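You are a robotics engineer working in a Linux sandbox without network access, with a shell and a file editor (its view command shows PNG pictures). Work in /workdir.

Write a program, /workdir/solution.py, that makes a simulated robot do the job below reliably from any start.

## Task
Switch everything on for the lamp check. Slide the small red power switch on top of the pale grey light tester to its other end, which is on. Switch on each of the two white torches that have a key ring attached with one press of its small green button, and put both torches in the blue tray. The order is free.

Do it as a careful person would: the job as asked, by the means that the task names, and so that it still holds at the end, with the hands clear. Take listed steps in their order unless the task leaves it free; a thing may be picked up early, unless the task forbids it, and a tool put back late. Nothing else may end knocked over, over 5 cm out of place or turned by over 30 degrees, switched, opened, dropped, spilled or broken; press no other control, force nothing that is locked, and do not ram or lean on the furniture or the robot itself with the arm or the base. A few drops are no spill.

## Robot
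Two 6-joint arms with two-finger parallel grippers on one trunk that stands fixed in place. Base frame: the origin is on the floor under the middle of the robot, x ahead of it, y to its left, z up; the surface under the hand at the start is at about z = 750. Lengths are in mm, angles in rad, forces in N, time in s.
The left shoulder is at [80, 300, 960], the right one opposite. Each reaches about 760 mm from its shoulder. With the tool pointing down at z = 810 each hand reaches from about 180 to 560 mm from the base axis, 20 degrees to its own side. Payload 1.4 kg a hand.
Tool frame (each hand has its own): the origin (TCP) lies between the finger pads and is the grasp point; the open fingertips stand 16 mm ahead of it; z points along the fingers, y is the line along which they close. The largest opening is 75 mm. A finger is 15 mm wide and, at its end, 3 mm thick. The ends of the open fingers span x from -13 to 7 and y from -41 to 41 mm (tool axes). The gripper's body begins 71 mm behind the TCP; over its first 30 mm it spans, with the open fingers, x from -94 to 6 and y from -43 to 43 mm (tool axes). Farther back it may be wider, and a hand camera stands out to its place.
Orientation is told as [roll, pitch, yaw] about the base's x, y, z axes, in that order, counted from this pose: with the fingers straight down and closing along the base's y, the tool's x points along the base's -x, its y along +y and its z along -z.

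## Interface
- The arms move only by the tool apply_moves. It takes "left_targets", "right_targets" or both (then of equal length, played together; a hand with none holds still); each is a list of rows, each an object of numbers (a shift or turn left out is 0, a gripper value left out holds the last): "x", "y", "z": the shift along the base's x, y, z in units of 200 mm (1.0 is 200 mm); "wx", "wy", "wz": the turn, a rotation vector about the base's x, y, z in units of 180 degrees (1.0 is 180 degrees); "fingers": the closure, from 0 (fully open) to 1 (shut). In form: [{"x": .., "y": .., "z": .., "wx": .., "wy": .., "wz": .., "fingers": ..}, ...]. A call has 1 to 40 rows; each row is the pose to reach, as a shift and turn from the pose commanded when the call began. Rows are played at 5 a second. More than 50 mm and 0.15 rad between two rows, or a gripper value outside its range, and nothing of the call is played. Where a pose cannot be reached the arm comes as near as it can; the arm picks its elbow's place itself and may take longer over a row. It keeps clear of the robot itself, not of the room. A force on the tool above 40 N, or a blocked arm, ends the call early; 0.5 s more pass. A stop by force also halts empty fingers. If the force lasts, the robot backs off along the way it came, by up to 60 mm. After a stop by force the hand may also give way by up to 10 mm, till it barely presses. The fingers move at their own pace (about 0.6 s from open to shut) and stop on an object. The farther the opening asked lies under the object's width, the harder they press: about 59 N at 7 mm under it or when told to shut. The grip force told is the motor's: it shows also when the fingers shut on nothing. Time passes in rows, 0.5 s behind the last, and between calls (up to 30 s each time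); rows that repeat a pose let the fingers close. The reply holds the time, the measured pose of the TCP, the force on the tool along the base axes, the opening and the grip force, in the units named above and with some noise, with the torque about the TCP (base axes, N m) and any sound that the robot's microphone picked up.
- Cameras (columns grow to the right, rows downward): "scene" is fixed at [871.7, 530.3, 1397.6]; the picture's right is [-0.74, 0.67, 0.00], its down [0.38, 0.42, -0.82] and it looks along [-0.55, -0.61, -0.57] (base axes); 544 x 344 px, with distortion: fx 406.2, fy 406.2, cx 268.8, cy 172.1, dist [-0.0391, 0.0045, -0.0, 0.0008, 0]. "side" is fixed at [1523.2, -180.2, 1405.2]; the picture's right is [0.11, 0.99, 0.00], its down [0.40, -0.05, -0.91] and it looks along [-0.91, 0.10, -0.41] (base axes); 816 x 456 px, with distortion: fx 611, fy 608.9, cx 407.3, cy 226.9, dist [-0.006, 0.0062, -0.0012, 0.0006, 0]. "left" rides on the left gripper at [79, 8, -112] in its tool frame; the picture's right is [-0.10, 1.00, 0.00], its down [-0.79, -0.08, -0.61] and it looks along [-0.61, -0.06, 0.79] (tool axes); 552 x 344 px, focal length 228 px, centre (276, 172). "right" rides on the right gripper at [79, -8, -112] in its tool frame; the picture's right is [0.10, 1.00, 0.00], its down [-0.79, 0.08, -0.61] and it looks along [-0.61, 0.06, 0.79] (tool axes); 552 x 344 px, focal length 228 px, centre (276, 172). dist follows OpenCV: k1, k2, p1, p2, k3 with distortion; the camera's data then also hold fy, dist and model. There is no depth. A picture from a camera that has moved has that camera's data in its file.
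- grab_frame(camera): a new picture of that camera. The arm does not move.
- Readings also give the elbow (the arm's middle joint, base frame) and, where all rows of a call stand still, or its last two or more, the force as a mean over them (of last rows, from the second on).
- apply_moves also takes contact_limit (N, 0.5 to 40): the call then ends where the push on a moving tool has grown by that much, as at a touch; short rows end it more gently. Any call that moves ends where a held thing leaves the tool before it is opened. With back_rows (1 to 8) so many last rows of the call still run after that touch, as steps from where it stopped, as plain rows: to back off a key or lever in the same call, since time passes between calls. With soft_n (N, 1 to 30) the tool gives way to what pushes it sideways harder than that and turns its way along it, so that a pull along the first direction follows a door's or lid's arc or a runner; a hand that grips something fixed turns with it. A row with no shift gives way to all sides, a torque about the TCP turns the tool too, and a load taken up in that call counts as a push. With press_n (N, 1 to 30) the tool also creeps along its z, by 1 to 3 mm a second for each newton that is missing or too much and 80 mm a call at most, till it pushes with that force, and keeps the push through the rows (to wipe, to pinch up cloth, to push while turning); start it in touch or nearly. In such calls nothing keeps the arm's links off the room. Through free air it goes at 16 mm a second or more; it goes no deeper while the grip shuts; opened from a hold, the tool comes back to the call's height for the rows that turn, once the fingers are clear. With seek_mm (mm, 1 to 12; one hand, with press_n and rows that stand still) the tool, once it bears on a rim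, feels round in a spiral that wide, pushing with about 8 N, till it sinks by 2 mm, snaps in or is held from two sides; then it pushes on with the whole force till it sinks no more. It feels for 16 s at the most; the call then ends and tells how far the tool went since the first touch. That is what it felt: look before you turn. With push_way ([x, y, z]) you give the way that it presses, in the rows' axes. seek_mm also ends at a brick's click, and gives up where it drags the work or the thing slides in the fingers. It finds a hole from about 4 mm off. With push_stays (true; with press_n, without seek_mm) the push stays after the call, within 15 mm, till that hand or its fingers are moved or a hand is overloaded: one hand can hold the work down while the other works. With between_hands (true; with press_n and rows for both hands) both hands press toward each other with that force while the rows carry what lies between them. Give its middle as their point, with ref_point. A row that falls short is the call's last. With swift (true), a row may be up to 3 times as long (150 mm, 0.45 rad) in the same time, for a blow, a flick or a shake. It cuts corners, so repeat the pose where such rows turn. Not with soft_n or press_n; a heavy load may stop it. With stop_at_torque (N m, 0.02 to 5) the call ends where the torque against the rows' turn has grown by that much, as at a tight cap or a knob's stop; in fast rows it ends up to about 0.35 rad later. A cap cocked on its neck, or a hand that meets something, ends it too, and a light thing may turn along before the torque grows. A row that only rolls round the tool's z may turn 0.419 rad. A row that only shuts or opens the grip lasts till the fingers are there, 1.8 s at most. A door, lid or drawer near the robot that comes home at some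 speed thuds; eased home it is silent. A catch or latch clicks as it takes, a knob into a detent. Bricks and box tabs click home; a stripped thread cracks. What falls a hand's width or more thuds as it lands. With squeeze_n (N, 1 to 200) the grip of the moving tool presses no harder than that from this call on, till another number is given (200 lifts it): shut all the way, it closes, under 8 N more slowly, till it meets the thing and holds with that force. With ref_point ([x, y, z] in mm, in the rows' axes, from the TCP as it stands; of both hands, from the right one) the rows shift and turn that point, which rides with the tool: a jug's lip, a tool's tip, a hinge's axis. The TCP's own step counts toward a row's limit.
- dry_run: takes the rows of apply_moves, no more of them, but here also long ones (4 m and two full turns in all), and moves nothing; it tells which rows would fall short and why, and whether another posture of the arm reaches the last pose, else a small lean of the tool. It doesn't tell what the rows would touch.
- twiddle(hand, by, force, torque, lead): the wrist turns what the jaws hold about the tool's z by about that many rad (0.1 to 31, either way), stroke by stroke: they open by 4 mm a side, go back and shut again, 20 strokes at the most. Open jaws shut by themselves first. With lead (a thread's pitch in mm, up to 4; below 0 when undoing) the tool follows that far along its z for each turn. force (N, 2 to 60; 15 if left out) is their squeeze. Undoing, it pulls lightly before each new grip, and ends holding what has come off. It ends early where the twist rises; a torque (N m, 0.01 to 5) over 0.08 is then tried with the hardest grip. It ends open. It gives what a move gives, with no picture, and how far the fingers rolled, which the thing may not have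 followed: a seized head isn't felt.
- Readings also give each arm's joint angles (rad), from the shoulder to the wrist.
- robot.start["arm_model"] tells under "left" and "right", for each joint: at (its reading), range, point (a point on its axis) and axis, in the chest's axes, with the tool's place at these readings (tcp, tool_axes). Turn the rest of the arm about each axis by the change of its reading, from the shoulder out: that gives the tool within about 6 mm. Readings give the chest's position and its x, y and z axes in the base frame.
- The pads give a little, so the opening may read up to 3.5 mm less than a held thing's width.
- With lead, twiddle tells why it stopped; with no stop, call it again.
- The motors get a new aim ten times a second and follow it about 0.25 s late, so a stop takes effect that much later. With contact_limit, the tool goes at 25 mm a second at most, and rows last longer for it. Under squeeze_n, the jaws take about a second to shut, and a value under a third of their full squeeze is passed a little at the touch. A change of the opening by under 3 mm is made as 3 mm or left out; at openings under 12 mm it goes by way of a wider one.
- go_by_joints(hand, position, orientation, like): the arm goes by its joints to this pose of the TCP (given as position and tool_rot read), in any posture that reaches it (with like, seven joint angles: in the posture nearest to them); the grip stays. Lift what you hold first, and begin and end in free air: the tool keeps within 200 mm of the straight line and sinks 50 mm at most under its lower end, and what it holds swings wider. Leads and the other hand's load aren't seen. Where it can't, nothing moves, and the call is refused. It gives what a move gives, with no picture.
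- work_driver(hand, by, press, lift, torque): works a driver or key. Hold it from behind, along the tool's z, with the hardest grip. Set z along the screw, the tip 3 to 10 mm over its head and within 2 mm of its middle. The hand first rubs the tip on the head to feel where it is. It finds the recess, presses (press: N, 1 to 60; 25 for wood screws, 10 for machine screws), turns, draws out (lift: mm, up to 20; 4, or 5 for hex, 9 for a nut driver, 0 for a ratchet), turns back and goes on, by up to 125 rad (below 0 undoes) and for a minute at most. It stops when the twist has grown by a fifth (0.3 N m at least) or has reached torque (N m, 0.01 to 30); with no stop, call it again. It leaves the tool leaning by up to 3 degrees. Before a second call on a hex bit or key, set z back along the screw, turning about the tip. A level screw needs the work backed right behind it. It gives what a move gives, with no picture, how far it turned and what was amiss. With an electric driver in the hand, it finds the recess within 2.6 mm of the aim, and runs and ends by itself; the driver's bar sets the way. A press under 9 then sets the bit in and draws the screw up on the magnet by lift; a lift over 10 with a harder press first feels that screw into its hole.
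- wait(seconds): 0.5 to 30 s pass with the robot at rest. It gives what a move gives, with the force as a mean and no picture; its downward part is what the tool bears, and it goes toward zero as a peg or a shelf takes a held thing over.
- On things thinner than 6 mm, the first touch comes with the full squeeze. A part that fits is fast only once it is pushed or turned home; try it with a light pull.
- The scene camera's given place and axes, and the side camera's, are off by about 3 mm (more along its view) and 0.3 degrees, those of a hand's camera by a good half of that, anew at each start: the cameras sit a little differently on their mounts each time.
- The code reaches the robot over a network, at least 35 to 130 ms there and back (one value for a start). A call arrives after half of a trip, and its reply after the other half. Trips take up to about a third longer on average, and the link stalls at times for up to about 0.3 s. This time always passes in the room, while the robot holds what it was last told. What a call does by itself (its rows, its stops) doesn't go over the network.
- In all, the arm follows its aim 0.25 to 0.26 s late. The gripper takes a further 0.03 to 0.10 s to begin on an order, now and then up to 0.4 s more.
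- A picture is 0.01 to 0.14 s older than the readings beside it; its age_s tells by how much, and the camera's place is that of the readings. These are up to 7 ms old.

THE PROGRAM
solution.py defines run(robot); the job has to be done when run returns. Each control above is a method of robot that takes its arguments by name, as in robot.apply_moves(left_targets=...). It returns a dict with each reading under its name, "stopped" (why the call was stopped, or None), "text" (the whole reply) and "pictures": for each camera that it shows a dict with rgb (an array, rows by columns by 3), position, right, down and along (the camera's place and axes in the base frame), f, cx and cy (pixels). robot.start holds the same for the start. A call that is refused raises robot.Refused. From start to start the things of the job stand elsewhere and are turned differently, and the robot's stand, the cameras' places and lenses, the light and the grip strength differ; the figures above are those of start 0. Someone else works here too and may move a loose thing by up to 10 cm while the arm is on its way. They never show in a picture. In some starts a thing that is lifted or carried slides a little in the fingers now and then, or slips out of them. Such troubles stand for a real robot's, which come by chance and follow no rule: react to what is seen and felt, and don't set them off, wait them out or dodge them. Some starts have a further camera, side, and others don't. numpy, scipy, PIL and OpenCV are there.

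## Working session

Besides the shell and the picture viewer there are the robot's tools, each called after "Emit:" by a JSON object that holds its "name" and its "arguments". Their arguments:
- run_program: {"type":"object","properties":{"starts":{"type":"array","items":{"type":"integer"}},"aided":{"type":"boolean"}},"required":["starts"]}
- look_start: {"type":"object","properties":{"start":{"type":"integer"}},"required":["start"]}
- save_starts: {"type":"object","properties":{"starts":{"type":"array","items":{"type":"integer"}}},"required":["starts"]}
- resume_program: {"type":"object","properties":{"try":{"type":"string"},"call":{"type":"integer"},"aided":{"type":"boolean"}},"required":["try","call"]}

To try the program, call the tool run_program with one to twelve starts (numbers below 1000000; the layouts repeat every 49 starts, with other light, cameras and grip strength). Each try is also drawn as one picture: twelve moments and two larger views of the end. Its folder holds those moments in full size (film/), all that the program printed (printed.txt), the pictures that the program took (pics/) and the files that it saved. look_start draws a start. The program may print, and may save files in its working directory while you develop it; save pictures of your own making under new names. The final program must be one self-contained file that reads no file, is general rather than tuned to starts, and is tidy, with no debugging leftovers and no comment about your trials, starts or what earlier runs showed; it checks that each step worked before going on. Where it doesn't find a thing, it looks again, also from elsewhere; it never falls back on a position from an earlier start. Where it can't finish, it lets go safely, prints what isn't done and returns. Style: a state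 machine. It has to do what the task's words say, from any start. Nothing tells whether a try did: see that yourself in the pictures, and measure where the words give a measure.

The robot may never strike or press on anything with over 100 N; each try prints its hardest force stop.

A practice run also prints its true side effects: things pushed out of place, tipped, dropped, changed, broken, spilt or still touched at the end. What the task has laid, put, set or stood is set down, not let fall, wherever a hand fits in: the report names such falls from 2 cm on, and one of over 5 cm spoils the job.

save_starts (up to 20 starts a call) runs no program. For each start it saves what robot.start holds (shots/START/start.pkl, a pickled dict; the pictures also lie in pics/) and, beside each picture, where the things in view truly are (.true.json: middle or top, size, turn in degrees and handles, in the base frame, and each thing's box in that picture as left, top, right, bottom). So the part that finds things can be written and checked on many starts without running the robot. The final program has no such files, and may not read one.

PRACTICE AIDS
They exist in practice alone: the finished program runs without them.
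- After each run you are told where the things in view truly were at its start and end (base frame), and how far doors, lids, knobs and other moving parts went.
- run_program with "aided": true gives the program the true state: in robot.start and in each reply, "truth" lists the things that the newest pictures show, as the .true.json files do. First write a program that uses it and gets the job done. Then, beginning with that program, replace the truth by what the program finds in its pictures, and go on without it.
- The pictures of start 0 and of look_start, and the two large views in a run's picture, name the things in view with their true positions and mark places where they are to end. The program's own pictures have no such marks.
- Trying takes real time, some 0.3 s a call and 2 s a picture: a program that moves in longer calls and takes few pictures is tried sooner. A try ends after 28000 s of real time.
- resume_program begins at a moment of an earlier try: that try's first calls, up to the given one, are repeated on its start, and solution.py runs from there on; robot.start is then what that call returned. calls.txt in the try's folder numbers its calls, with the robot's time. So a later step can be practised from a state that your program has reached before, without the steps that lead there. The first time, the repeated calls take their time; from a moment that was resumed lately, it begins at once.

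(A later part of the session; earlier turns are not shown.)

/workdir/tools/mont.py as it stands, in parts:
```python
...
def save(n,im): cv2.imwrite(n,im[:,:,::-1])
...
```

```bash
cd /workdir; cat src/60_arm.py src/30_hand.py; ls runs/032_start35 runs/032_start35/film runs/032_start35/pics
```

```text
# ---------------------------------------------------------------- the arms

HOVER = 55.0


class Trouble(Exception):
    """A step did not work."""


class Arm:
    """One arm with its camera. Poses given to it and told by it are true poses."""

    FRICTION = np.array([2.0, 8.0, 3.0, 1.5, 1.5, 3.0]) * 1e-3
    STIFFNESS = np.array([80.0, 80.0, 80.0, 10.0, 10.0, 10.0]) * 1e3
    FLEX = 0.22

    def __init__(self, robot, hand, bench):
        self.robot, self.hand, self.bench = robot, hand, bench
        self.mount = Mount(hand)
        self.reply = robot.start
        self.aim = self.reading()
        self.shift, self.twist = np.zeros(3), np.eye(3)
        self.home = self.reading()
        self.clicks = 0

    def reading(self):
        roll, pitch, yaw = self.reply[self.hand + "_tool_rot"]
        return np.array(self.reply[self.hand + "_position"], float), euler("ZYX", yaw, pitch, roll) @ TOOL_DOWN

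    def pose(self):
        p, R = self.reading()
        return p + self.shift, self.twist @ R

    def as_read(self, p, R):
        return np.asarray(p, float) - self.shift, self.twist.T @ R

    def opening(self):
        return self.reply[self.hand + "_width"]

    def view_of(self, picture):
        if self.opening() > FULL_OPENING - 0.5 and len(self.mount.evidence) < 8:
            self.mount.learn(View(picture))
        return self.mount.view(picture, *self.pose(), self.opening())

    def trust(self, view):
        """Takes a located view as the hand's true pose."""
        (p, R), (read_p, read_R) = self.mount.tool_pose(view), self.reading()
        self.shift, self.twist = p - read_p, R @ read_R.T

    def look(self):
        """A new picture, which also corrects the hand's pose if the bench's print confirms it."""
        view = self.view_of(self.robot.grab_frame(camera=self.hand)["pictures"][self.hand])
        for spread, search in (((6.0, 0.03), 24), ((10.0, 0.08), 48)):
            located = self.bench.locate(view, spread, search)
            # The print repeats, so a match far from where the joints put the hand is a false one.
            if located and norm(self.mount.tool_pose(located)[0] - self.reading()[0]) < 38:
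                self.trust(located)
                self.bench.add(located)
                return located
        return view

    def ease(self, p, R):
        """The margin of joints and trunk at poses and on the way down to them, up to a comfortable one."""
        p, R = self.as_read(p, R)
        margins = [joint_margin(self.hand, p, R), joint_margin(self.hand, p + HOVER * UP, R),
                   (trunk_room(p, R) - 20) / 100]
        return np.where(p[..., 1] * SIDE[self.hand] > -150, np.minimum(np.min(margins, 0), 0.3), -1.0)

    def play(self, aims, opening=None, **options):
        """Plays a list of aims, which are poses as read."""
        while aims:
            p0, R0 = self.aim
            rows = []
            for p, R in aims[:40]:
                turn = to_rotvec(R @ R0.T)
                if rows and norm(turn) > 2.0:
                    break
                row = dict(zip(("x", "y", "z", "wx", "wy", "wz"), np.r_[(p - p0) / 200, turn / math.pi].tolist()))
                if opening is not None:
                    row["fingers"] = float(np.clip(1 - opening / FULL_OPENING, 0, 1))
                rows.append(row)
            self.reply = self.robot.apply_moves(**{self.hand + "_targets": rows}, **options)
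            self.clicks += "click" in self.reply["text"]
            if self.reply["stopped"]:
                self.aim = self.reading()
                raise Trouble(f"the {self.hand} arm was stopped: {self.reply['stopped']}")
            if "out of reach" in self.reply["text"]:
                self.aim = self.reading()
                self.stay()
                raise Trouble(f"the {self.hand} arm fell short of a pose")
            self.aim, aims = aims[len(rows) - 1], aims[len(rows):]

    def stay(self):
        """Commands the present pose outright, so that the aim is known again."""
        position, orientation, like = (self.reply[f"{self.hand}_{name}"]
                                       for name in ("position", "tool_rot", "joint angles"))
        with contextlib.suppress(self.robot.Refused):
            reply = self.robot.go_by_joints(hand=self.hand, position=position, orientation=orientation, like=like)
            self.aim, self.reply = self.reading(), reply

    def rows_through(self, aims, step, hold=2):
        """Short enough steps from the present aim through these ones."""
        rows = [self.aim]
        for p, R in aims:
            p0, R0 = rows[-1]
            turn = to_rotvec(R @ R0.T)
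            n = max(1, math.ceil(norm(p - p0) / step), math.ceil(norm(turn) / 0.12))
            rows += [(p0 + (p - p0) * i / n, from_rotvec(turn * i / n) @ R0) for i in range(1, n + 1)]
        return rows[1:] + rows[-1:] * hold

    def within_reach(self, p, R):
        p = p - np.minimum(trunk_room(p, R), 0)[..., None] * heading(0.0)
        return forward(self.hand, np.clip(inverse(self.hand, p, R), JOINT_LOW - 0.06, JOINT_HIGH + 0.03))

    def line(self, p, R, step=15, **options):
        self.play(self.rows_through([self.within_reach(*self.as_read(p, R))], step), **options)

    def rise(self, height):
        p, R = self.pose()
        self.line(p + height * UP, R)

    def travel(self, p, R, terrain, points, gap, step=35, low=False):
        """Goes to a pose, or as far above it as keeps the points `gap` over the terrain all the way.

        With `low` it goes no higher than that either.
        """
        q0, q1 = inverse(self.hand, *self.aim), inverse(self.hand, *self.as_read(p, R))
        P, A = forward(self.hand, np.linspace(q0, q1, 9))
        turn = norm(to_rotvec(A[1:] @ np.swapaxes(A[:-1], 1, 2))).max()
        count = math.ceil(8 * max(norm(np.diff(P, axis=0)).max() / (0.7 * step), turn / 0.11, 0.1))
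        P, A = forward(self.hand, np.linspace(q0, q1, count + 1))
        heights = P[:, 2] + gap - terrain.clearance(P + self.shift, self.twist @ A, points, 18)
        heights = maximum_filter1d(heights if low else np.maximum(heights, P[:, 2]), 3)
        index = np.arange(count + 1)
        P[:, 2] = (heights - 0.6 * step * np.abs(index[:, None] - index)).max(1)
        aims = list(zip(*self.within_reach(P, A)))
        self.play(self.rows_through(aims[:1] + aims, step))

    def settle(self, p, R, tolerance=0.6, tries=5):
        """Works the joints' friction out of the last millimetres, then lets them rest."""
        goal = self.as_read(p, R)
        wanted = inverse(self.hand, *goal)
        for _ in range(tries):
            now = self.reading()
            if norm(now[0] - goal[0]) < tolerance and norm(to_rotvec(now[1] @ goal[1].T)) < 0.02:
                break
            q, aimed = inverse(self.hand, *now), inverse(self.hand, *self.aim)
            way = np.sign(wanted - q)
            slack = np.maximum(self.FRICTION - (aimed - q) * way, 0) * (np.abs(wanted - q) > 0.0015)
            lead = np.clip(aimed - q + slack * way, -0.03, 0.03)
            self.play(self.rows_through([forward(self.hand, wanted + lead)], 10))
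        self.rest()

    def rest(self):
        self.play(self.rows_through([self.reading()], 8, hold=1))

    def bear(self, pose, force):
        """Leads the aim so far that the soft joints, held at this pose as read, press with this force."""
        q = inverse(self.hand, *pose)
        levers = (forward(self.hand, q + 1e-4 * np.eye(6))[0] - forward(self.hand, q)[0]) / 1e-4
        self.play(self.rows_through([forward(self.hand, q + levers @ force / self.STIFFNESS)], 6, hold=1))
        print('   bear', np.round(force, 1), (self.reading()[0] - pose[0]).round(1), np.degrees(to_rotvec(self.reading()[1] @ pose[1].T)).round(1), 'lead', (self.aim[0] - self.reading()[0]).round(0), self.reply[self.hand + '_ft_force'], self.opening()) #DEV

    def push(self, way, distance, most, weight):
        """Bears down with `weight` and pushes along a level way, by this distance or with up to `most` N."""
        p, R = self.reading()
        self.bear((p, R), -weight * UP)
        start, force, gone = self.reading()[0], 5.0, 0.0
        while gone - self.FLEX * force < distance and force < most:
            self.bear((p + gone * way, R), force * way - weight * UP)
            step = (self.reading()[0] - start) @ way - gone
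            gone, force = gone + step, force + 1.5 * (step < 1.5)
            print('   gone', round(gone, 1), round(gone - self.FLEX * force, 1)) #DEV
        for load in (4 * way - weight / 2 * UP, 2.5 * way):
            self.bear((p + (gone - self.FLEX * force / 2) * way, R), load)
        self.rest()

    def grip(self, opening, force=200, hold=3):
        self.play([self.aim] * hold, opening, squeeze_n=force)


def chart_bench(robot, arms, bench):
    """Starts the bench's map and gives the fixed cameras' views at their refined poses.

    At the start the hands are where they are read, which gives the map its scale and place.
    """
    pictures = robot.start["pictures"]
    fixed = {name: View(pictures[name]) for name in ("scene", "side") if name in pictures}
    rough = BenchMap()
    for i, view in enumerate(fixed.values()):
        rough.add((i and rough.locate(view, (4.0, 0.007), 30)) or view)
    anchors = []
    for arm in arms:
        view = rough.locate(arm.view_of(pictures[arm.hand]), (10.0, 0.08), 48)
        if view:
            anchors.append((arm, view, *arm.mount.tool_pose(view)))
    turn = np.eye(3)
    if len(anchors) == 2:
        seen, read = anchors[0][2] - anchors[1][2], arms[0].reading()[0] - arms[1].reading()[0]
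        turn = rot_z(math.atan2(read[1], read[0]) - math.atan2(seen[1], seen[0]))
    for arm, view, p, R in anchors:
        view = view.placed(arm.reading()[0] + turn @ (view.c - p), turn @ view.R)
        arm.trust(view)
        bench.add(view)
    for name, view in fixed.items():
        located = bench.locate(view, (3.0, 0.005), 24)
        print('chart',name,len(anchors),located and ((located.c-view.c).round(1),np.degrees(to_rotvec(located.R@view.R.T)).round(2))) #DEV
        fixed[name] = located or view
        bench.add(fixed[name])
    return fixed


# ---------------------------------------------------------------- the gripper in its own camera

FULL_OPENING = 75.0
# Edges of a finger as the hand camera sees them: tool x, distance outward from the pad, tool z.
FINGER_INNER = np.array([[4.4, -0.1, 14.7], [-5.1, 0.0, 15.0], [-12.6, 0.3, 7.7], [-20.1, 0.5, -0.3],
                         [-27.1, 0.8, -9.6], [-33.1, 1.2, -16.3]])
FINGER_OUTER = np.array([[5.4, 4.0, 11.7], [4.4, 5.5, 7.7], [3.9, 6.8, 2.7], [3.9, 7.7, -2.3],
                         [5.2, 7.8, -9.0], [7.4, 9.4, -19.9], [7.9, 12.0, -27.3], [8.5, 15.7, -37.8]])
FINGER_ROOT = np.array([[9.0, 24.0, -55.0], [9.0, 0.0, -55.0], [-50.0, 2.0, -45.0], [-50.0, 24.0, -55.0]])


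def finger(edge, sign, opening):
    return (edge + [0, opening / 2, 0]) * [1, sign, 1]


class Mount:
    """Where a hand's camera sits in the tool frame, refined from the fingers' outline."""

    SHIFTS = np.arange(-12, 12.01, 0.25)

    def __init__(self, hand):
        s = SIDE[hand]
        self.nominal = np.array([79.0, 8.0 * s, -112.0])
        self.c = self.nominal
        axes = [[-0.0975 * s, 0.9952, 0], [-0.7869, -0.077 * s, -0.6122], [-0.6093, -0.0597 * s, 0.7907]]
        self.R = Rotation.from_matrix(np.array(axes).T).as_matrix()
        self.evidence = []

    def learn(self, view):
        """Takes in a picture with the fingers fully open."""
        view = view.placed(self.nominal, self.R)
        points, normals = [], []
        for sign in (-1, 1):
            for edge, outward in ((FINGER_INNER, -sign), (FINGER_OUTER, sign)):
                corners = finger(edge, sign, FULL_OPENING)
                for a, b in zip(corners, corners[1:]):
                    du, dv = view.project(b) - view.project(a)
                    points += [a + (b - a) * t for t in (0.125, 0.375, 0.625, 0.875)]
                    normals += [np.array([dv, -du]) * np.sign(dv) * outward / math.hypot(du, dv)] * 4
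        points, normals = np.array(points), np.array(normals)
        uv = view.project(points)
        colours = sample(blur(np.sqrt(view.rgb.astype(np.float32)), 0.7),
                         uv[:, None] + normals[:, None] * self.SHIFTS[:, None])
        step = np.linalg.norm(np.roll(colours, -3, 1) - np.roll(colours, 3, 1), axis=2)
        step[:, :3] = step[:, -3:] = 0
        edge = np.maximum(step - np.maximum.reduce([np.roll(step, k, 1) for k in (12, 16, 20)]), 0)
        self.evidence.append(edge / (edge.max(1, keepdims=True) + 0.5))
        edge, rows = np.mean(self.evidence, 0), np.arange(len(points))
        J = np.stack([((view.placed(self.nominal + e, self.R).project(points) - uv) * normals).sum(1)
                      for e in np.eye(3)])
        best = np.zeros(3)
        for span, pitch in ((5.0, 0.5), (0.8, 0.1)):
            line = np.arange(-span, span + 0.01, pitch)
            trials = best + np.stack(np.meshgrid(line, line, line), -1).reshape(-1, 3)
            k = np.clip((trials @ J - self.SHIFTS[0]) / 0.25, 0, len(self.SHIFTS) - 1.01)
            i = k.astype(int)
            score = (edge[rows, i] * (i + 1 - k) + edge[rows, i + 1] * (k - i)).mean(1)
            best = trials[np.argmax(score - 0.0005 * (trials ** 2).sum(1))]
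        self.c = self.nominal + best

    def view(self, picture, p, R, opening):
        """The picture as taken from the tool pose (p, R)."""
        view = View(picture).placed(self.c, self.R)
        hidden = np.zeros(view.hidden.shape, np.uint8)
        for sign in (-1, 1):
            corners = view.project(finger(np.vstack([FINGER_INNER, FINGER_OUTER, FINGER_ROOT]), sign, opening))
            cv2.fillConvexPoly(hidden, cv2.convexHull(corners.round().astype(np.int32)), 1)
        body = [[x, y, z] for x, z in ((5, -58), (-40, -100)) for y in (-opening / 2 - 24, opening / 2 + 24)]
        cv2.fillConvexPoly(hidden, cv2.convexHull(view.project(body).round().astype(np.int32)), 1)
        view.hidden = grow(hidden, 2)
        return view.placed(p + R @ self.c, R @ self.R)

    def tool_pose(self, view):
        R = view.R @ self.R.T
        return view.c - R @ self.c, R


runs/032_start35:
calls.txt
film
film.png
pics
printed.txt
solution.py

runs/032_start35/film:
00_0s.png
01_24s.png
02_47s.png
03_65s.png
04_84s.png
05_95s.png
06_115s.png
07_137s.png
08_165s.png
09_188s.png
10_226s.png
11_233s.png

runs/032_start35/pics:
000_left.json
000_left.png
000_right.json
000_right.png
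000_scene.json
000_scene.png
000_side.json
000_side.png
004_left.json
004_left.png
007_left.json
007_left.png
012_right.json
012_right.png
014_right.json
014_right.png
017_right.json
017_right.png
019_scene.json
019_scene.png
020_side.json
020_side.png
024_left.json
024_left.png
029_left.json
029_left.png
037_left.json
037_left.png
058_left.json
058_left.png
059_scene.json
059_scene.png
060_side.json
060_side.png
061_scene.json
061_scene.png
062_side.json
062_side.png
064_left.json
064_left.png
069_left.json
069_left.png
077_left.json
077_left.png
080_left.json
080_left.png
081_scene.json
081_scene.png
082_side.json
082_side.png
086_left.json
086_left.png
095_left.json
095_left.png
096_scene.json
096_scene.png
097_side.json
097_side.png
102_left.json
102_left.png
106_left.json
106_left.png
112_left.json
112_left.png
116_left.json
116_left.png
118_scene.json
118_scene.png
119_side.json
119_side.png
126_right.json
126_right.png
131_right.json
131_right.png
139_right.json
139_right.png
141_right.json
141_right.png
142_scene.json
142_scene.png
143_side.json
143_side.png
145_right.json
145_right.png
148_right.json
148_right.png
158_right.json
158_right.png
159_scene.json
159_scene.png
160_side.json
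160_side.png
163_right.json
163_right.png
165_right.json
165_right.png
168_right.json
168_right.png
172_left.json
172_left.png
174_left.json
174_left.png
177_scene.json
177_scene.png
178_side.json
178_side.png
179_scene.json
179_scene.png
180_side.json
180_side.png
```

View /workdir/runs/032_start35/film.png

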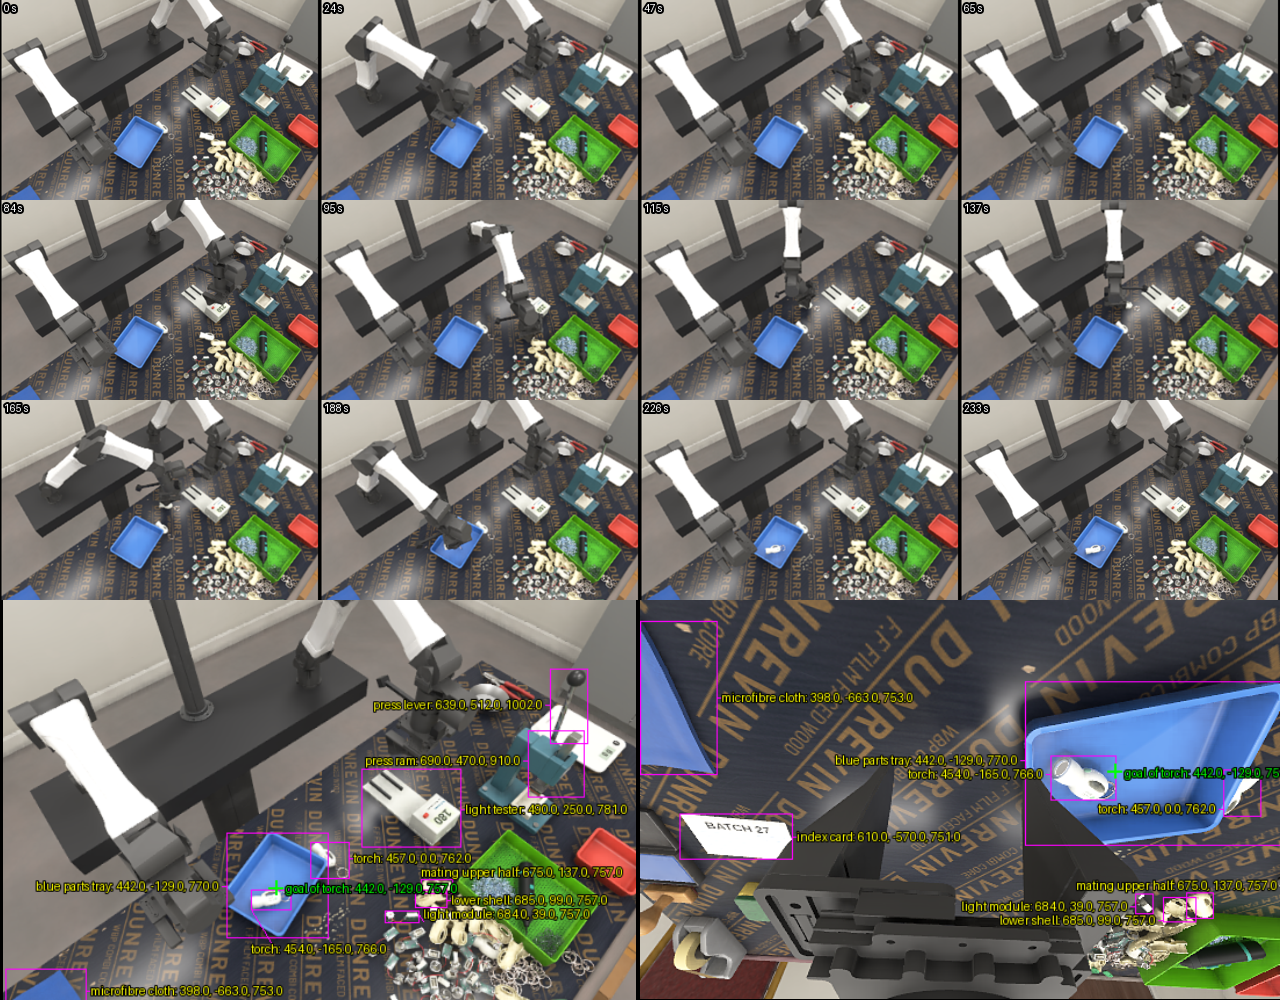

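View /workdir/runs/032_start36/film.png

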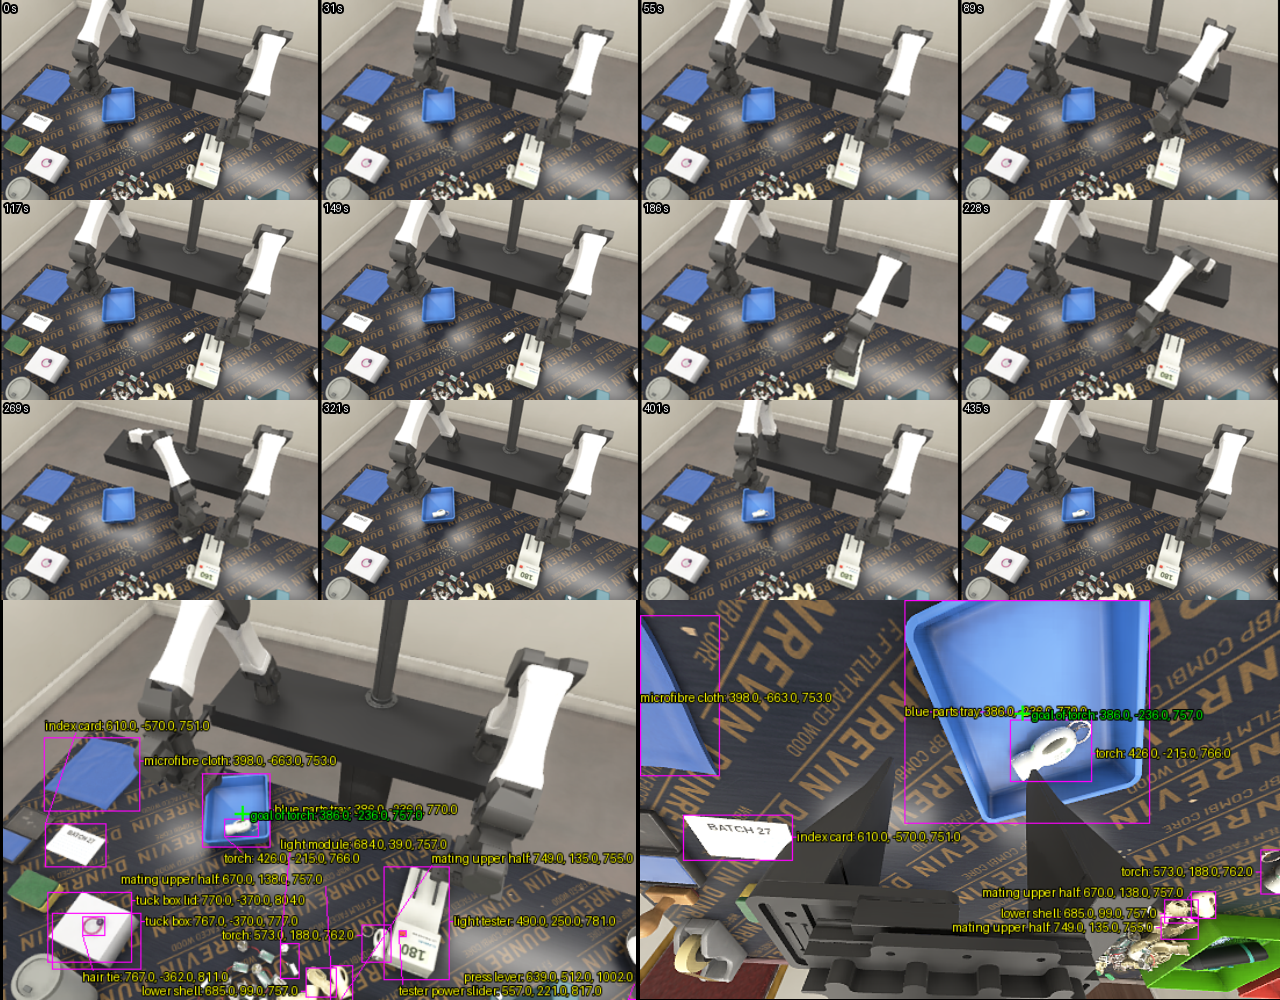

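```bash
cd /workdir; ls shots | tr '\n' ' '; echo; cat runs/032_start35/printed.txt; cat runs/032_start36/printed.txt; ls runs/032_start36/pics/*.png | xargs -n1 basename | tr '\n' ' '; python - <<'P'
from PIL import Image
def sheet(run,names,out,cols=2,scale=1.3):
    ims=[Image.open(f'/workdir/runs/{run}/pics/{n}.png').convert('RGB') for n in names]
    w,h=552,344
    S=Image.new('RGB',(w*cols,h*((len(ims)+cols-1)//cols)))
    for i,im in enumerate(ims): S.paste(im.resize((w,h)),(i%cols*w,i//cols*h))
    S=S.resize((int(S.width*scale),int(S.height*scale)),Image.LANCZOS);S.save(out)
sheet('032_start35',['004_left','007_left','014_right','017_right'],'/workdir/v/a35.png')
P
```

```text
0 1 10 11 12 13 14 15 16 17 18 19 2 20 21 22 23 24 25 26 27 28 29 3 4 5 6 7 8 9 
Not done: 1 of the torches not switched on; 1 of the torches not in the tray
Not done: 1 of the torches not found
000_left.png 000_right.png 000_scene.png 000_side.png 004_left.png 007_left.png 012_right.png 014_right.png 017_right.png 019_scene.png 020_side.png 024_left.png 027_left.png 029_left.png 034_right.png 037_right.png 039_right.png 042_right.png 044_scene.png 045_side.png 049_left.png 052_left.png 054_left.png 059_right.png 062_right.png 064_right.png 067_right.png 069_scene.png 070_side.png 074_left.png 076_left.png 081_right.png 083_right.png 086_right.png 088_scene.png 089_side.png 093_left.png 099_left.png 106_left.png 112_left.png 120_left.png 124_left.png 141_left.png 142_scene.png 143_side.png 145_left.png 150_left.png 158_left.png 161_left.png 164_scene.png 165_side.png 170_right.png 175_right.png 181_right.png 188_right.png 189_scene.png 190_side.png 192_right.png 194_right.png 204_right.png 207_right.png 210_right.png 212_right.png 216_left.png 218_left.png 221_scene.png 222_side.png 225_left.png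 227_left.png 229_left.png 234_right.png 236_right.png 238_right.png 240_right.png 242_scene.png 243_side.png 246_left.png 248_left.png 251_left.png 255_right.png 257_right.png 259_right.png 262_right.png 264_scene.png 265_side.png 268_left.png 270_left.png 275_right.png 277_right.png 279_right.png 281_scene.png 282_side.png 
```

View /workdir/v/a35.png

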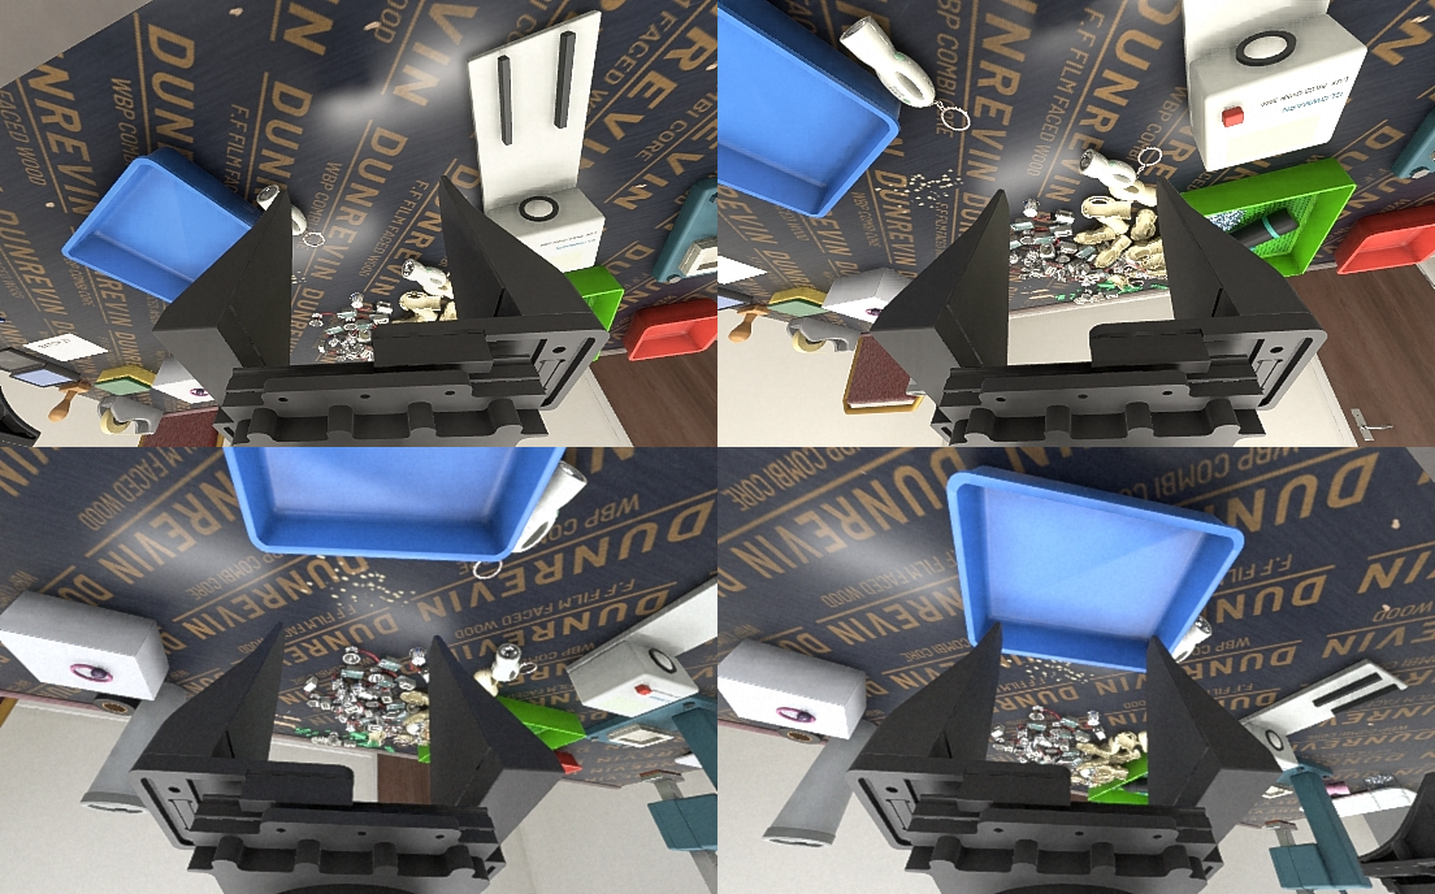

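```bash
cd /workdir; ./mk.sh; cat dev/main.py; cat tools/vw.py; cat src/10_core.py
```

```text
import os,pickle,sys,traceback
np.set_printoptions(suppress=True,linewidth=170,legacy='1.25')
class Logged:
    def __init__(s,r): s.r=r; s.start=r.start; s.Refused=r.Refused; s.log=[('start',{},r.start)]; s.notes=[]
    def note(s,n,vs): s.notes.append((n,len(s.log)-1,[{k:x for k,x in v.__dict__.items() if k!='features'} for v in vs]))
    def __getattr__(s,n):
        def f(**k):
            o=getattr(s.r,n)(**k); s.log.append((n,k,o))
            x=[l for l in o.get('text','').split('\n') if not l.startswith(('time','left_','right_','chest','taken','left joints allow','right joints allow'))]
            if x: print('   >>',len(s.log)-1,n,x)
            return o
        return f
_look=Arm.look
def look(self):
    v=_look(self); self.robot.note(self.hand,[v]); self.robot.notes[-1][2][0].update(opening=self.opening(),tool=self.pose(),mount=self.mount.c); return v
Arm.look=look
def run(robot):
    r=Logged(robot); so=sys.stdout; sys.stdout=open('dbg.txt','w')
    print(os.getcwd())
    try:
        Job(r).run()
    except Exception:
        traceback.print_exc(file=sys.stdout); traceback.print_exc(file=so,limit=-2)
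    finally:
        sys.stdout.close(); sys.stdout=so
        pickle.dump(r.notes,open('notes.pkl','wb'))
        pickle.dump([(n,k,{a:b for a,b in o.items() if a!='pictures'}) for n,k,o in r.log],open('log.pkl','wb'))
        print(*[l.strip()[:150] for l in open('dbg.txt') if l.startswith(('Trouble','Not done','Done'))],sep='\n')
import pickle,sys,glob
sys.path.insert(0,'/workdir/tools')
for f in sorted(glob.glob('/workdir/src/*.py')): exec(compile(open(f).read(),f,'exec'))
from mont import *
np.set_printoptions(suppress=True,linewidth=170)
def views(run):
    out={}
    for k,d in pickle.load(open(f'/workdir/runs/{run}/views.pkl','rb')).items():
        if isinstance(d,dict):
            v=View.__new__(View); v.__dict__.update(d); v.features={}; out[k]=v
        else: out[k]=d
    return out
def notes(run):
    out=[]
    for n,i,vs in pickle.load(open(f'/workdir/runs/{run}/notes.pkl','rb')):
        L=[]
        for d in vs:
            v=View.__new__(View); v.__dict__.update(d); v.features={}; L.append(v)
        out.append((n,i,L))
    return out
def crop(v,P,half=25,z=8,draw=()):
    u=v.project(P).round().astype(int); x0,y0=u[0]-half,u[1]-half
    im=cv2.warpAffine(v.rgb,np.array([[z,0,-x0*z+(z-1)/2],[0,z,-y0*z+(z-1)/2]],float),(2*half*z,2*half*z),flags=cv2.INTER_CUBIC)
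    for pts,col in draw:
        for q in v.project(np.asarray(pts).reshape(-1,3)):
            cv2.circle(im,(int((q[0]-x0)*z+(z-1)/2),int((q[1]-y0)*z+(z-1)/2)),1,col,-1)
    return im
"""Lamp check: slides the tester's switch on, lights the two torches with key rings and lays them in the blue tray.

The joint readings are too rough for this, so each hand picture is located on the bench's print, and the things are
found by fitting their outlines. A torch is lit by squeezing its button against its other flank; where no hand can do
that, it is first laid on a better spot. The states are the methods of `Job`:

    survey -> choose -> slide | press | pick -> carry -> set_down -> choose ... -> survey -> choose -> finish

A step that fails its check leads to `recover` and from there to a new survey.
"""
import contextlib
import copy
import math

import cv2
import numpy as np
from scipy.ndimage import maximum_filter1d
from scipy.optimize import least_squares
from scipy.spatial.transform import Rotation

# ---------------------------------------------------------------- geometry (mm, rad)

BENCH_Z = 750.0
UP = np.array([0.0, 0.0, 1.0])
TOOL_DOWN = np.diag([-1.0, 1.0, -1.0])
SIDE = {"left": 1, "right": -1}
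rad = math.radians


def euler(order, *angles):
    """Rotation matrices from angles, which may be arrays."""
    angles = np.stack(np.broadcast_arrays(*angles), -1)
    matrices = Rotation.from_euler(order, angles.reshape(-1, len(order))).as_matrix()
    return matrices.reshape(angles.shape[:-1] + (3, 3))


def rot_z(a):
    return euler("z", a)


def tool_axes(yaw, pitch=0.0, roll=0.0):
    """Fingers down, camera behind; pitch leans the fingers forward, roll to the left."""
    return euler("ZXY", yaw, roll, -pitch) @ TOOL_DOWN


def to_rotvec(R):
    return Rotation.from_matrix(R).as_rotvec()


def from_rotvec(v):
    return Rotation.from_rotvec(v).as_matrix()


def turned(R, v):
    return (R @ np.asarray(v, float)[..., None])[..., 0]


def norm(v):
    return np.linalg.norm(v, axis=-1)


def dot(a, b):
    return (a * b).sum(-1)


def wrap(a):
    return (a + math.pi) % (2 * math.pi) - math.pi


def heading(a):
    return np.stack([np.cos(a), np.sin(a), np.zeros_like(a)], -1)


def combinations(*values):
    """One flat array per list of values, which together run through all their combinations."""
    return [a.ravel() for a in np.meshgrid(*values, indexing="ij")]


def polyline(corners, spacing):
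    corners = np.asarray(corners, float)
    pieces = [np.linspace(a, b, math.ceil(norm(b - a) / spacing), endpoint=False)
              for a, b in zip(corners, corners[1:])]
    return np.vstack(pieces + [corners[-1:]])


def plane_grid(x0, y0, rows, cols, step, z):
    xs, ys = np.meshgrid(x0 + step * np.arange(rows), y0 + step * np.arange(cols), indexing="ij")
    return np.stack([xs, ys, np.full_like(xs, z, float)], -1)


def blur(a, sigma):
    return cv2.GaussianBlur(np.asarray(a, np.float32), (0, 0), sigma)


def grow(mask, pixels):
    disc = cv2.getStructuringElement(cv2.MORPH_ELLIPSE, (2 * pixels + 1,) * 2)
    return cv2.dilate(mask.astype(np.uint8), disc) > 0


def sample(image, uv):
    """Values of an image at an array (a, b, 2) of pixel positions."""
    uv = uv.astype(np.float32)
    return cv2.remap(image, uv[..., 0], uv[..., 1], cv2.INTER_LINEAR)


# ---------------------------------------------------------------- arm kinematics

UPPER_ARM, FOREARM, ELBOW_BEND, WRIST, HAND, HAND_OFFSET = 264.0, 252.3, 0.240, 73.9, 166.5, 44.0
JOINT_LOW = np.array([-1.9, -0.5, 0.55, -1.3, -1.25, -1.88])
JOINT_HIGH = np.array([1.9, 1.85, 2.75, 1.36, 1.25, 1.88])
TRUNK_FRONT = 180.0
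HAND_CORNERS = np.array([[54.0, 0, -181], [-93, -61, -69], [-93, 61, -69], [7, -61, -56], [7, 61, -56]])


def shoulder(hand):
    return np.array([60.0, 300.0 * SIDE[hand], 960.0])


def inverse(hand, p, R):
    """Joint angles for tool poses; for one out of reach, those of the nearest pose."""
    w = p - HAND * R[..., 2] - HAND_OFFSET * R[..., 0] - shoulder(hand)
    azimuth = np.arctan2(w[..., 1], w[..., 0])
    out, across = heading(azimuth), heading(azimuth + math.pi / 2)
    pitch = np.arctan2(dot(R[..., 2], out), R[..., 2, 2]) % (2 * math.pi)
    r, z = dot(w, out) - 20 - WRIST * np.sin(pitch), w[..., 2] - WRIST * np.cos(pitch)
    c = np.clip((r * r + z * z - UPPER_ARM ** 2 - FOREARM ** 2) / (2 * UPPER_ARM * FOREARM), -1, 0.97)
    elbow = np.arccos(c)
    lift = np.arctan2(r, z) - np.arctan2(FOREARM * np.sin(elbow), UPPER_ARM + FOREARM * c)
    lean = np.arcsin(np.clip(dot(R[..., 2], across), -1, 1))
    roll = np.arctan2(dot(R[..., 0], across), dot(R[..., 1], across))
    return np.stack([azimuth, lift, elbow + ELBOW_BEND, pitch - lift - elbow - ELBOW_BEND, lean, roll], -1)


def forward(hand, q):
    azimuth, lift, elbow, wrist, lean, roll = np.moveaxis(q, -1, 0)
    links = (UPPER_ARM, lift), (FOREARM, lift + elbow - ELBOW_BEND), (WRIST, lift + elbow + wrist)
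    r, z = 20 + sum(n * np.sin(a) for n, a in links), sum(n * np.cos(a) for n, a in links)
    R = euler("ZYX", azimuth, lift + elbow + wrist, -lean) @ rot_z(roll)
    p = shoulder(hand) + r[..., None] * heading(azimuth) + z[..., None] * UP
    return p + HAND * R[..., 2] + HAND_OFFSET * R[..., 0], R


def joint_margin(hand, p, R):
    """How far poses are inside the joint ranges (rad); negative outside."""
    q = inverse(hand, p, R)
    return np.minimum(q - JOINT_LOW, JOINT_HIGH - q).min(-1)


def trunk_room(p, R):
    """How far the whole hand stays in front of the robot's trunk."""
    return p[..., 0] + (R[..., 0, :] @ HAND_CORNERS.T).min(-1) - TRUNK_FRONT


# ---------------------------------------------------------------- cameras

class View:
    """A picture with its camera.

    `hidden` marks the pixels that the own gripper covers; `located` tells whether the bench's print confirmed the pose.
    """

    def __init__(self, picture):
        self.rgb = np.asarray(picture["rgb"])
        self.c = np.array(picture["position"], float)
        axes = np.array([picture["right"], picture["down"], picture["along"]], float).T
        self.R = Rotation.from_matrix(axes).as_matrix()
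        self.f = np.array([picture["f"], picture.get("fy", picture["f"])], float)
        self.centre = np.array([picture["cx"], picture["cy"]], float) - 0.5
        self.dist = np.array(picture.get("dist", [0.0] * 5), float)
        self.hidden = np.zeros(self.rgb.shape[:2], bool)
        self.features, self.located = {}, False

    def feature(self, colour):
        if colour not in self.features:
            self.features[colour] = blur(colour(self), 0.6)
        return self.features[colour]

    def placed(self, c, R):
        view = copy.copy(self)
        view.c, view.R = c, R
        return view

    def project(self, points):
        q = (np.asarray(points, float) - self.c) @ self.R
        depth = np.maximum(q[..., 2], 1.0)
        x, y = q[..., 0] / depth, q[..., 1] / depth
        if self.dist.any():
            k1, k2, p1, p2, k3 = self.dist
            r = np.minimum(x * x + y * y, 2.0)
            x, y = x * k + 2 * p1 * x * y + p2 * (r + 2 * x * x), y * k + p1 * (r + 2 * y * y) + 2 * p2 * x * y
        return np.stack([x, y], -1) * self.f + self.centre

    def shows(self, uv, border=1):
        """Whether pixels lie in the picture and clear of the gripper."""
        rows, cols = self.hidden.shape
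        u, v = uv[..., 0], uv[..., 1]
        inside = (u >= border) & (u <= cols - 1 - border) & (v >= border) & (v <= rows - 1 - border)
        return inside & ~self.hidden[np.clip(v, 0, rows - 1).round().astype(int),
                                     np.clip(u, 0, cols - 1).round().astype(int)]

    def pixel_size(self, points):
        """Millimetres of a level surface per pixel at these points."""
        d = np.asarray(points, float) - self.c
        return np.sqrt(np.maximum(d @ self.R[:, 2], 1) ** 3 / np.maximum(-d[..., 2], 1)) / self.f[0]
```

Emit:
{"name": "run_program", "arguments": {"starts": [35,36,30]}}

```text
start 35: the program ran to its end; ended at 238 s after 158 calls; force stops 0; side effects: none; picture: runs/033_start35/film.png
truly, at the start (base frame, mm): tester power slider middle [547.0, 221.0, 817.0], slid to 0.0 (shut 0.0, open 10.0); torch middle [457.0, 0.0, 762.0], turned -179.0 degrees; blue parts tray middle [442.0, -129.0, 770.0], turned -162.0 degrees; torch middle [622.0, 121.0, 762.0], turned -146.0 degrees; light tester middle [490.0, 250.0, 781.0], turned -90.0 degrees; press ram middle [690.0, 470.0, 910.0], slid to -0.0 (shut 0.0, open 52.0); press lever middle [639.0, 512.0, 1002.0], turned to -0.0 degrees (shut 0.0, open 100.0); mating upper half middle [674.0, 137.0, 757.0], turned 46.0 degrees; index card middle [610.0, -570.0, 751.0], turned 90.0 degrees; lower shell middle [685.0, 99.0, 757.0], turned 67.0 degrees; hair tie middle [767.0, -362.0, 811.0], turned 90.0 degrees; microfibre cloth middle [398.0, -663.0, 753.0], its own corners [[506.0, -765.0, 753.0], [501.0, -561.0, 753.0], [295.0, -565.0, 753.0], [300.0, -769.0, 754.0]], 100% lying open; tuck box lid middle [770.0, -370.0, 804.0], turned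 to -0.0 degrees (shut 0.0, open 150.0); tuck box middle [767.0, -370.0, 777.0], turned 90.0 degrees; light module middle [684.0, 39.0, 757.0], turned -131.0 degrees; mating upper half middle [749.0, 135.0, 755.0], turned 161.0 degrees
truly, at the end (base frame, mm): tester power slider middle [557.0, 221.0, 817.0], slid to 10.0 (shut 0.0, open 10.0); torch button middle [451.0, 10.0, 764.0], slid to -0.0 (shut 0.0, open 1.0); torch middle [457.0, 0.0, 762.0], turned -179.0 degrees; blue parts tray middle [442.0, -129.0, 770.0], turned -162.0 degrees; torch button middle [435.0, -84.0, 768.0], slid to -0.0 (shut 0.0, open 1.0); torch middle [430.0, -95.0, 766.0], turned 123.0 degrees; light tester middle [490.0, 250.0, 781.0], turned -90.0 degrees; press ram middle [690.0, 470.0, 910.0], slid to -0.0 (shut 0.0, open 52.0); mating upper half middle [675.0, 137.0, 757.0], turned 46.0 degrees; press lever middle [639.0, 512.0, 1002.0], turned to -0.0 degrees (shut 0.0, open 100.0); index card middle [610.0, -570.0, 751.0], turned 90.0 degrees; lower shell middle [685.0, 99.0, 757.0], turned 67.0 degrees; hair tie middle [767.0, -362.0, 811.0], turned 90.0 degrees; microfibre cloth middle [398.0, -663.0, 753.0], its own corners [[506.0, -765.0, 753.0], [501.0, -561.0, 753.0], [295.0, -565.0, 753.0], [300.0, -769.0, 754.0]], 100% lying open; tuck box lid middle [770.0, -370.0, 804.0], turned to -0.0 degrees (shut 0.0, open 150.0); tuck box middle [767.0, -370.0, 777.0], turned 90.0 degrees
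truly, parts that move: tester power slider slides from 0 (shut) to 10 (open) mm: 0 at the start, 0 to 10 on the way, 10 at the end; press ram slides from 0 (shut) to 52 (open) mm: -0 at the start, -0 to -0 on the way, -0 at the end; press lever turns from 0 (shut) to 100 (open) degrees: -0 at the start, -0 to -0 on the way, -0 at the end; tuck box lid turns from 0 (shut) to 150 (open) degrees: -0 at the start, -0 to -0 on the way, -0 at the end; torch button slides from 0 (shut) to 1 (open) mm: -0 at the start, -0 to -0 on the way, -0 at the end
Not done: 1 of the torches not switched on; 1 of the torches not in the tray

start 36: the program ran to its end; ended at 440 s after 253 calls; force stops 0; side effects: none; picture: runs/033_start36/film.png
truly, at the start (base frame, mm): tester power slider middle [547.0, 221.0, 817.0], slid to 0.0 (shut 0.0, open 10.0); torch middle [423.0, 138.0, 762.0], turned -31.0 degrees; blue parts tray middle [387.0, -234.0, 770.0], turned -63.0 degrees; torch middle [573.0, 188.0, 762.0], turned 3.0 degrees; light tester middle [490.0, 250.0, 781.0], turned -90.0 degrees; press ram middle [690.0, 470.0, 910.0], slid to -0.0 (shut 0.0, open 52.0); mating upper half middle [670.0, 138.0, 757.0], turned 41.0 degrees; press lever middle [639.0, 512.0, 1002.0], turned to -0.0 degrees (shut 0.0, open 100.0); index card middle [610.0, -570.0, 751.0], turned 90.0 degrees; lower shell middle [685.0, 99.0, 757.0], turned 71.0 degrees; hair tie middle [767.0, -362.0, 811.0], turned 90.0 degrees; microfibre cloth middle [398.0, -663.0, 753.0], its own corners [[506.0, -765.0, 753.0], [501.0, -561.0, 753.0], [295.0, -565.0, 753.0], [300.0, -769.0, 754.0]], 100% lying open; tuck box lid middle [770.0, -370.0, 804.0], turned to -0.0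 degrees (shut 0.0, open 150.0); tuck box middle [767.0, -370.0, 777.0], turned 90.0 degrees; light module middle [684.0, 39.0, 757.0], turned -131.0 degrees; mating upper half middle [749.0, 135.0, 755.0], turned 161.0 degrees
truly, at the end (base frame, mm): tester power slider middle [557.0, 221.0, 817.0], slid to 10.0 (shut 0.0, open 10.0); torch middle [419.0, -219.0, 766.0], turned 28.0 degrees; blue parts tray middle [387.0, -234.0, 770.0], turned -63.0 degrees; torch middle [573.0, 188.0, 762.0], turned 3.0 degrees; light tester middle [490.0, 250.0, 781.0], turned -90.0 degrees; press ram middle [690.0, 470.0, 910.0], slid to -0.0 (shut 0.0, open 52.0); mating upper half middle [670.0, 138.0, 757.0], turned 41.0 degrees; press lever middle [639.0, 512.0, 1002.0], turned to -0.0 degrees (shut 0.0, open 100.0); lower shell middle [685.0, 99.0, 757.0], turned 71.0 degrees; index card middle [610.0, -570.0, 751.0], turned 90.0 degrees; hair tie middle [767.0, -362.0, 811.0], turned 90.0 degrees; microfibre cloth middle [398.0, -663.0, 753.0], its own corners [[506.0, -765.0, 753.0], [501.0, -561.0, 753.0], [295.0, -565.0, 753.0], [300.0, -769.0, 754.0]], 100% lying open; tuck box lid middle [770.0, -370.0, 804.0], turned to -0.0 degrees (shut 0.0, open 150.0); tuck box middle [767.0, -370.0, 777.0], turned 90.0 degrees; light module middle [684.0, 39.0, 757.0], turned -131.0 degrees; mating upper half middle [749.0, 135.0, 755.0], turned 161.0 degrees
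truly, parts that move: tester power slider slides from 0 (shut) to 10 (open) mm: 0 at the start, 0 to 10 on the way, 10 at the end; press ram slides from 0 (shut) to 52 (open) mm: -0 at the start, -0 to -0 on the way, -0 at the end; press lever turns from 0 (shut) to 100 (open) degrees: -0 at the start, -0 to -0 on the way, -0 at the end; tuck box lid turns from 0 (shut) to 150 (open) degrees: -0 at the start, -0 to -0 on the way, -0 at the end; torch button slides from 0 (shut) to 1 (open) mm: -0 at the start, -0 to -0 on the way, -0 at the end; screwdriver direction slider slides from 0 (shut) to 7 (open) mm: 0 at the start, 0 to 0 on the way, 0 at the end
Not done: 1 of the torches not found

start 30: the program ran to its end; ended at 367 s after 251 calls; force stops 0; side effects: none; picture: runs/033_start30/film.png
truly, at the start (base frame, mm): tester power slider middle [597.0, 221.0, 817.0], slid to 0.0 (shut 0.0, open 10.0); torch middle [538.0, -21.0, 762.0], turned 87.0 degrees; blue parts tray middle [422.0, -171.0, 770.0], turned 174.0 degrees; torch middle [610.0, 17.0, 762.0], turned 55.0 degrees; light tester middle [540.0, 250.0, 781.0], turned -90.0 degrees; press lever middle [689.0, 512.0, 1002.0], turned to -0.0 degrees (shut 0.0, open 100.0); press ram middle [740.0, 470.0, 910.0], slid to -0.0 (shut 0.0, open 52.0); mating upper half middle [720.0, 138.0, 757.0], turned 41.0 degrees; microfibre cloth middle [448.0, -663.0, 753.0], its own corners [[556.0, -765.0, 753.0], [551.0, -561.0, 753.0], [345.0, -565.0, 753.0], [350.0, -769.0, 754.0]], 100% lying open; index card middle [660.0, -570.0, 751.0], turned 90.0 degrees; lower shell middle [735.0, 99.0, 757.0], turned 71.0 degrees; hair tie middle [817.0, -362.0, 811.0], turned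 90.0 degrees; screw jar middle [610.0, 660.0, 780.0], turned 90.0 degrees; tuck box lid middle [820.0, -370.0, 804.0], turned to -0.0 degrees (shut 0.0, open 150.0); steel parts dish middle [450.0, 720.0, 767.0], turned 90.0 degrees; tuck box middle [817.0, -370.0, 777.0], turned 90.0 degrees
truly, at the end (base frame, mm): tester power slider middle [607.0, 221.0, 817.0], slid to 10.0 (shut 0.0, open 10.0); torch middle [417.0, -206.0, 766.0], turned -66.0 degrees; blue parts tray middle [422.0, -171.0, 770.0], turned 174.0 degrees; torch middle [452.0, -135.0, 766.0], turned 82.0 degrees; light tester middle [540.0, 250.0, 781.0], turned -90.0 degrees; press lever middle [689.0, 512.0, 1002.0], turned to -0.0 degrees (shut 0.0, open 100.0); mating upper half middle [720.0, 138.0, 757.0], turned 41.0 degrees; press ram middle [740.0, 470.0, 910.0], slid to -0.0 (shut 0.0, open 52.0); microfibre cloth middle [448.0, -663.0, 753.0], its own corners [[556.0, -765.0, 753.0], [551.0, -561.0, 753.0], [345.0, -565.0, 753.0], [350.0, -769.0, 754.0]], 100% lying open; index card middle [660.0, -570.0, 751.0], turned 90.0 degrees; lower shell middle [735.0, 99.0, 757.0], turned 71.0 degrees; hair tie middle [817.0, -362.0, 811.0], turned 90.0 degrees; screw jar middle [610.0, 660.0, 780.0], turned 90.0 degrees; tuck box lid middle [820.0, -370.0, 804.0], turned to -0.0 degrees (shut 0.0, open 150.0); tuck box middle [817.0, -370.0, 777.0], turned 90.0 degrees; steel parts dish middle [450.0, 720.0, 767.0], turned 90.0 degrees
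truly, parts that move: tester power slider slides from 0 (shut) to 10 (open) mm: 0 at the start, 0 to 10 on the way, 10 at the end; press lever turns from 0 (shut) to 100 (open) degrees: -0 at the start, -0 to -0 on the way, -0 at the end; press ram slides from 0 (shut) to 52 (open) mm: -0 at the start, -0 to -0 on the way, -0 at the end; tuck box lid turns from 0 (shut) to 150 (open) degrees: -0 at the start, -0 to -0 on the way, -0 at the end; torch button slides from 0 (shut) to 1 (open) mm: -0 at the start, -0 to -0 on the way, -0 at the end
Done.
```

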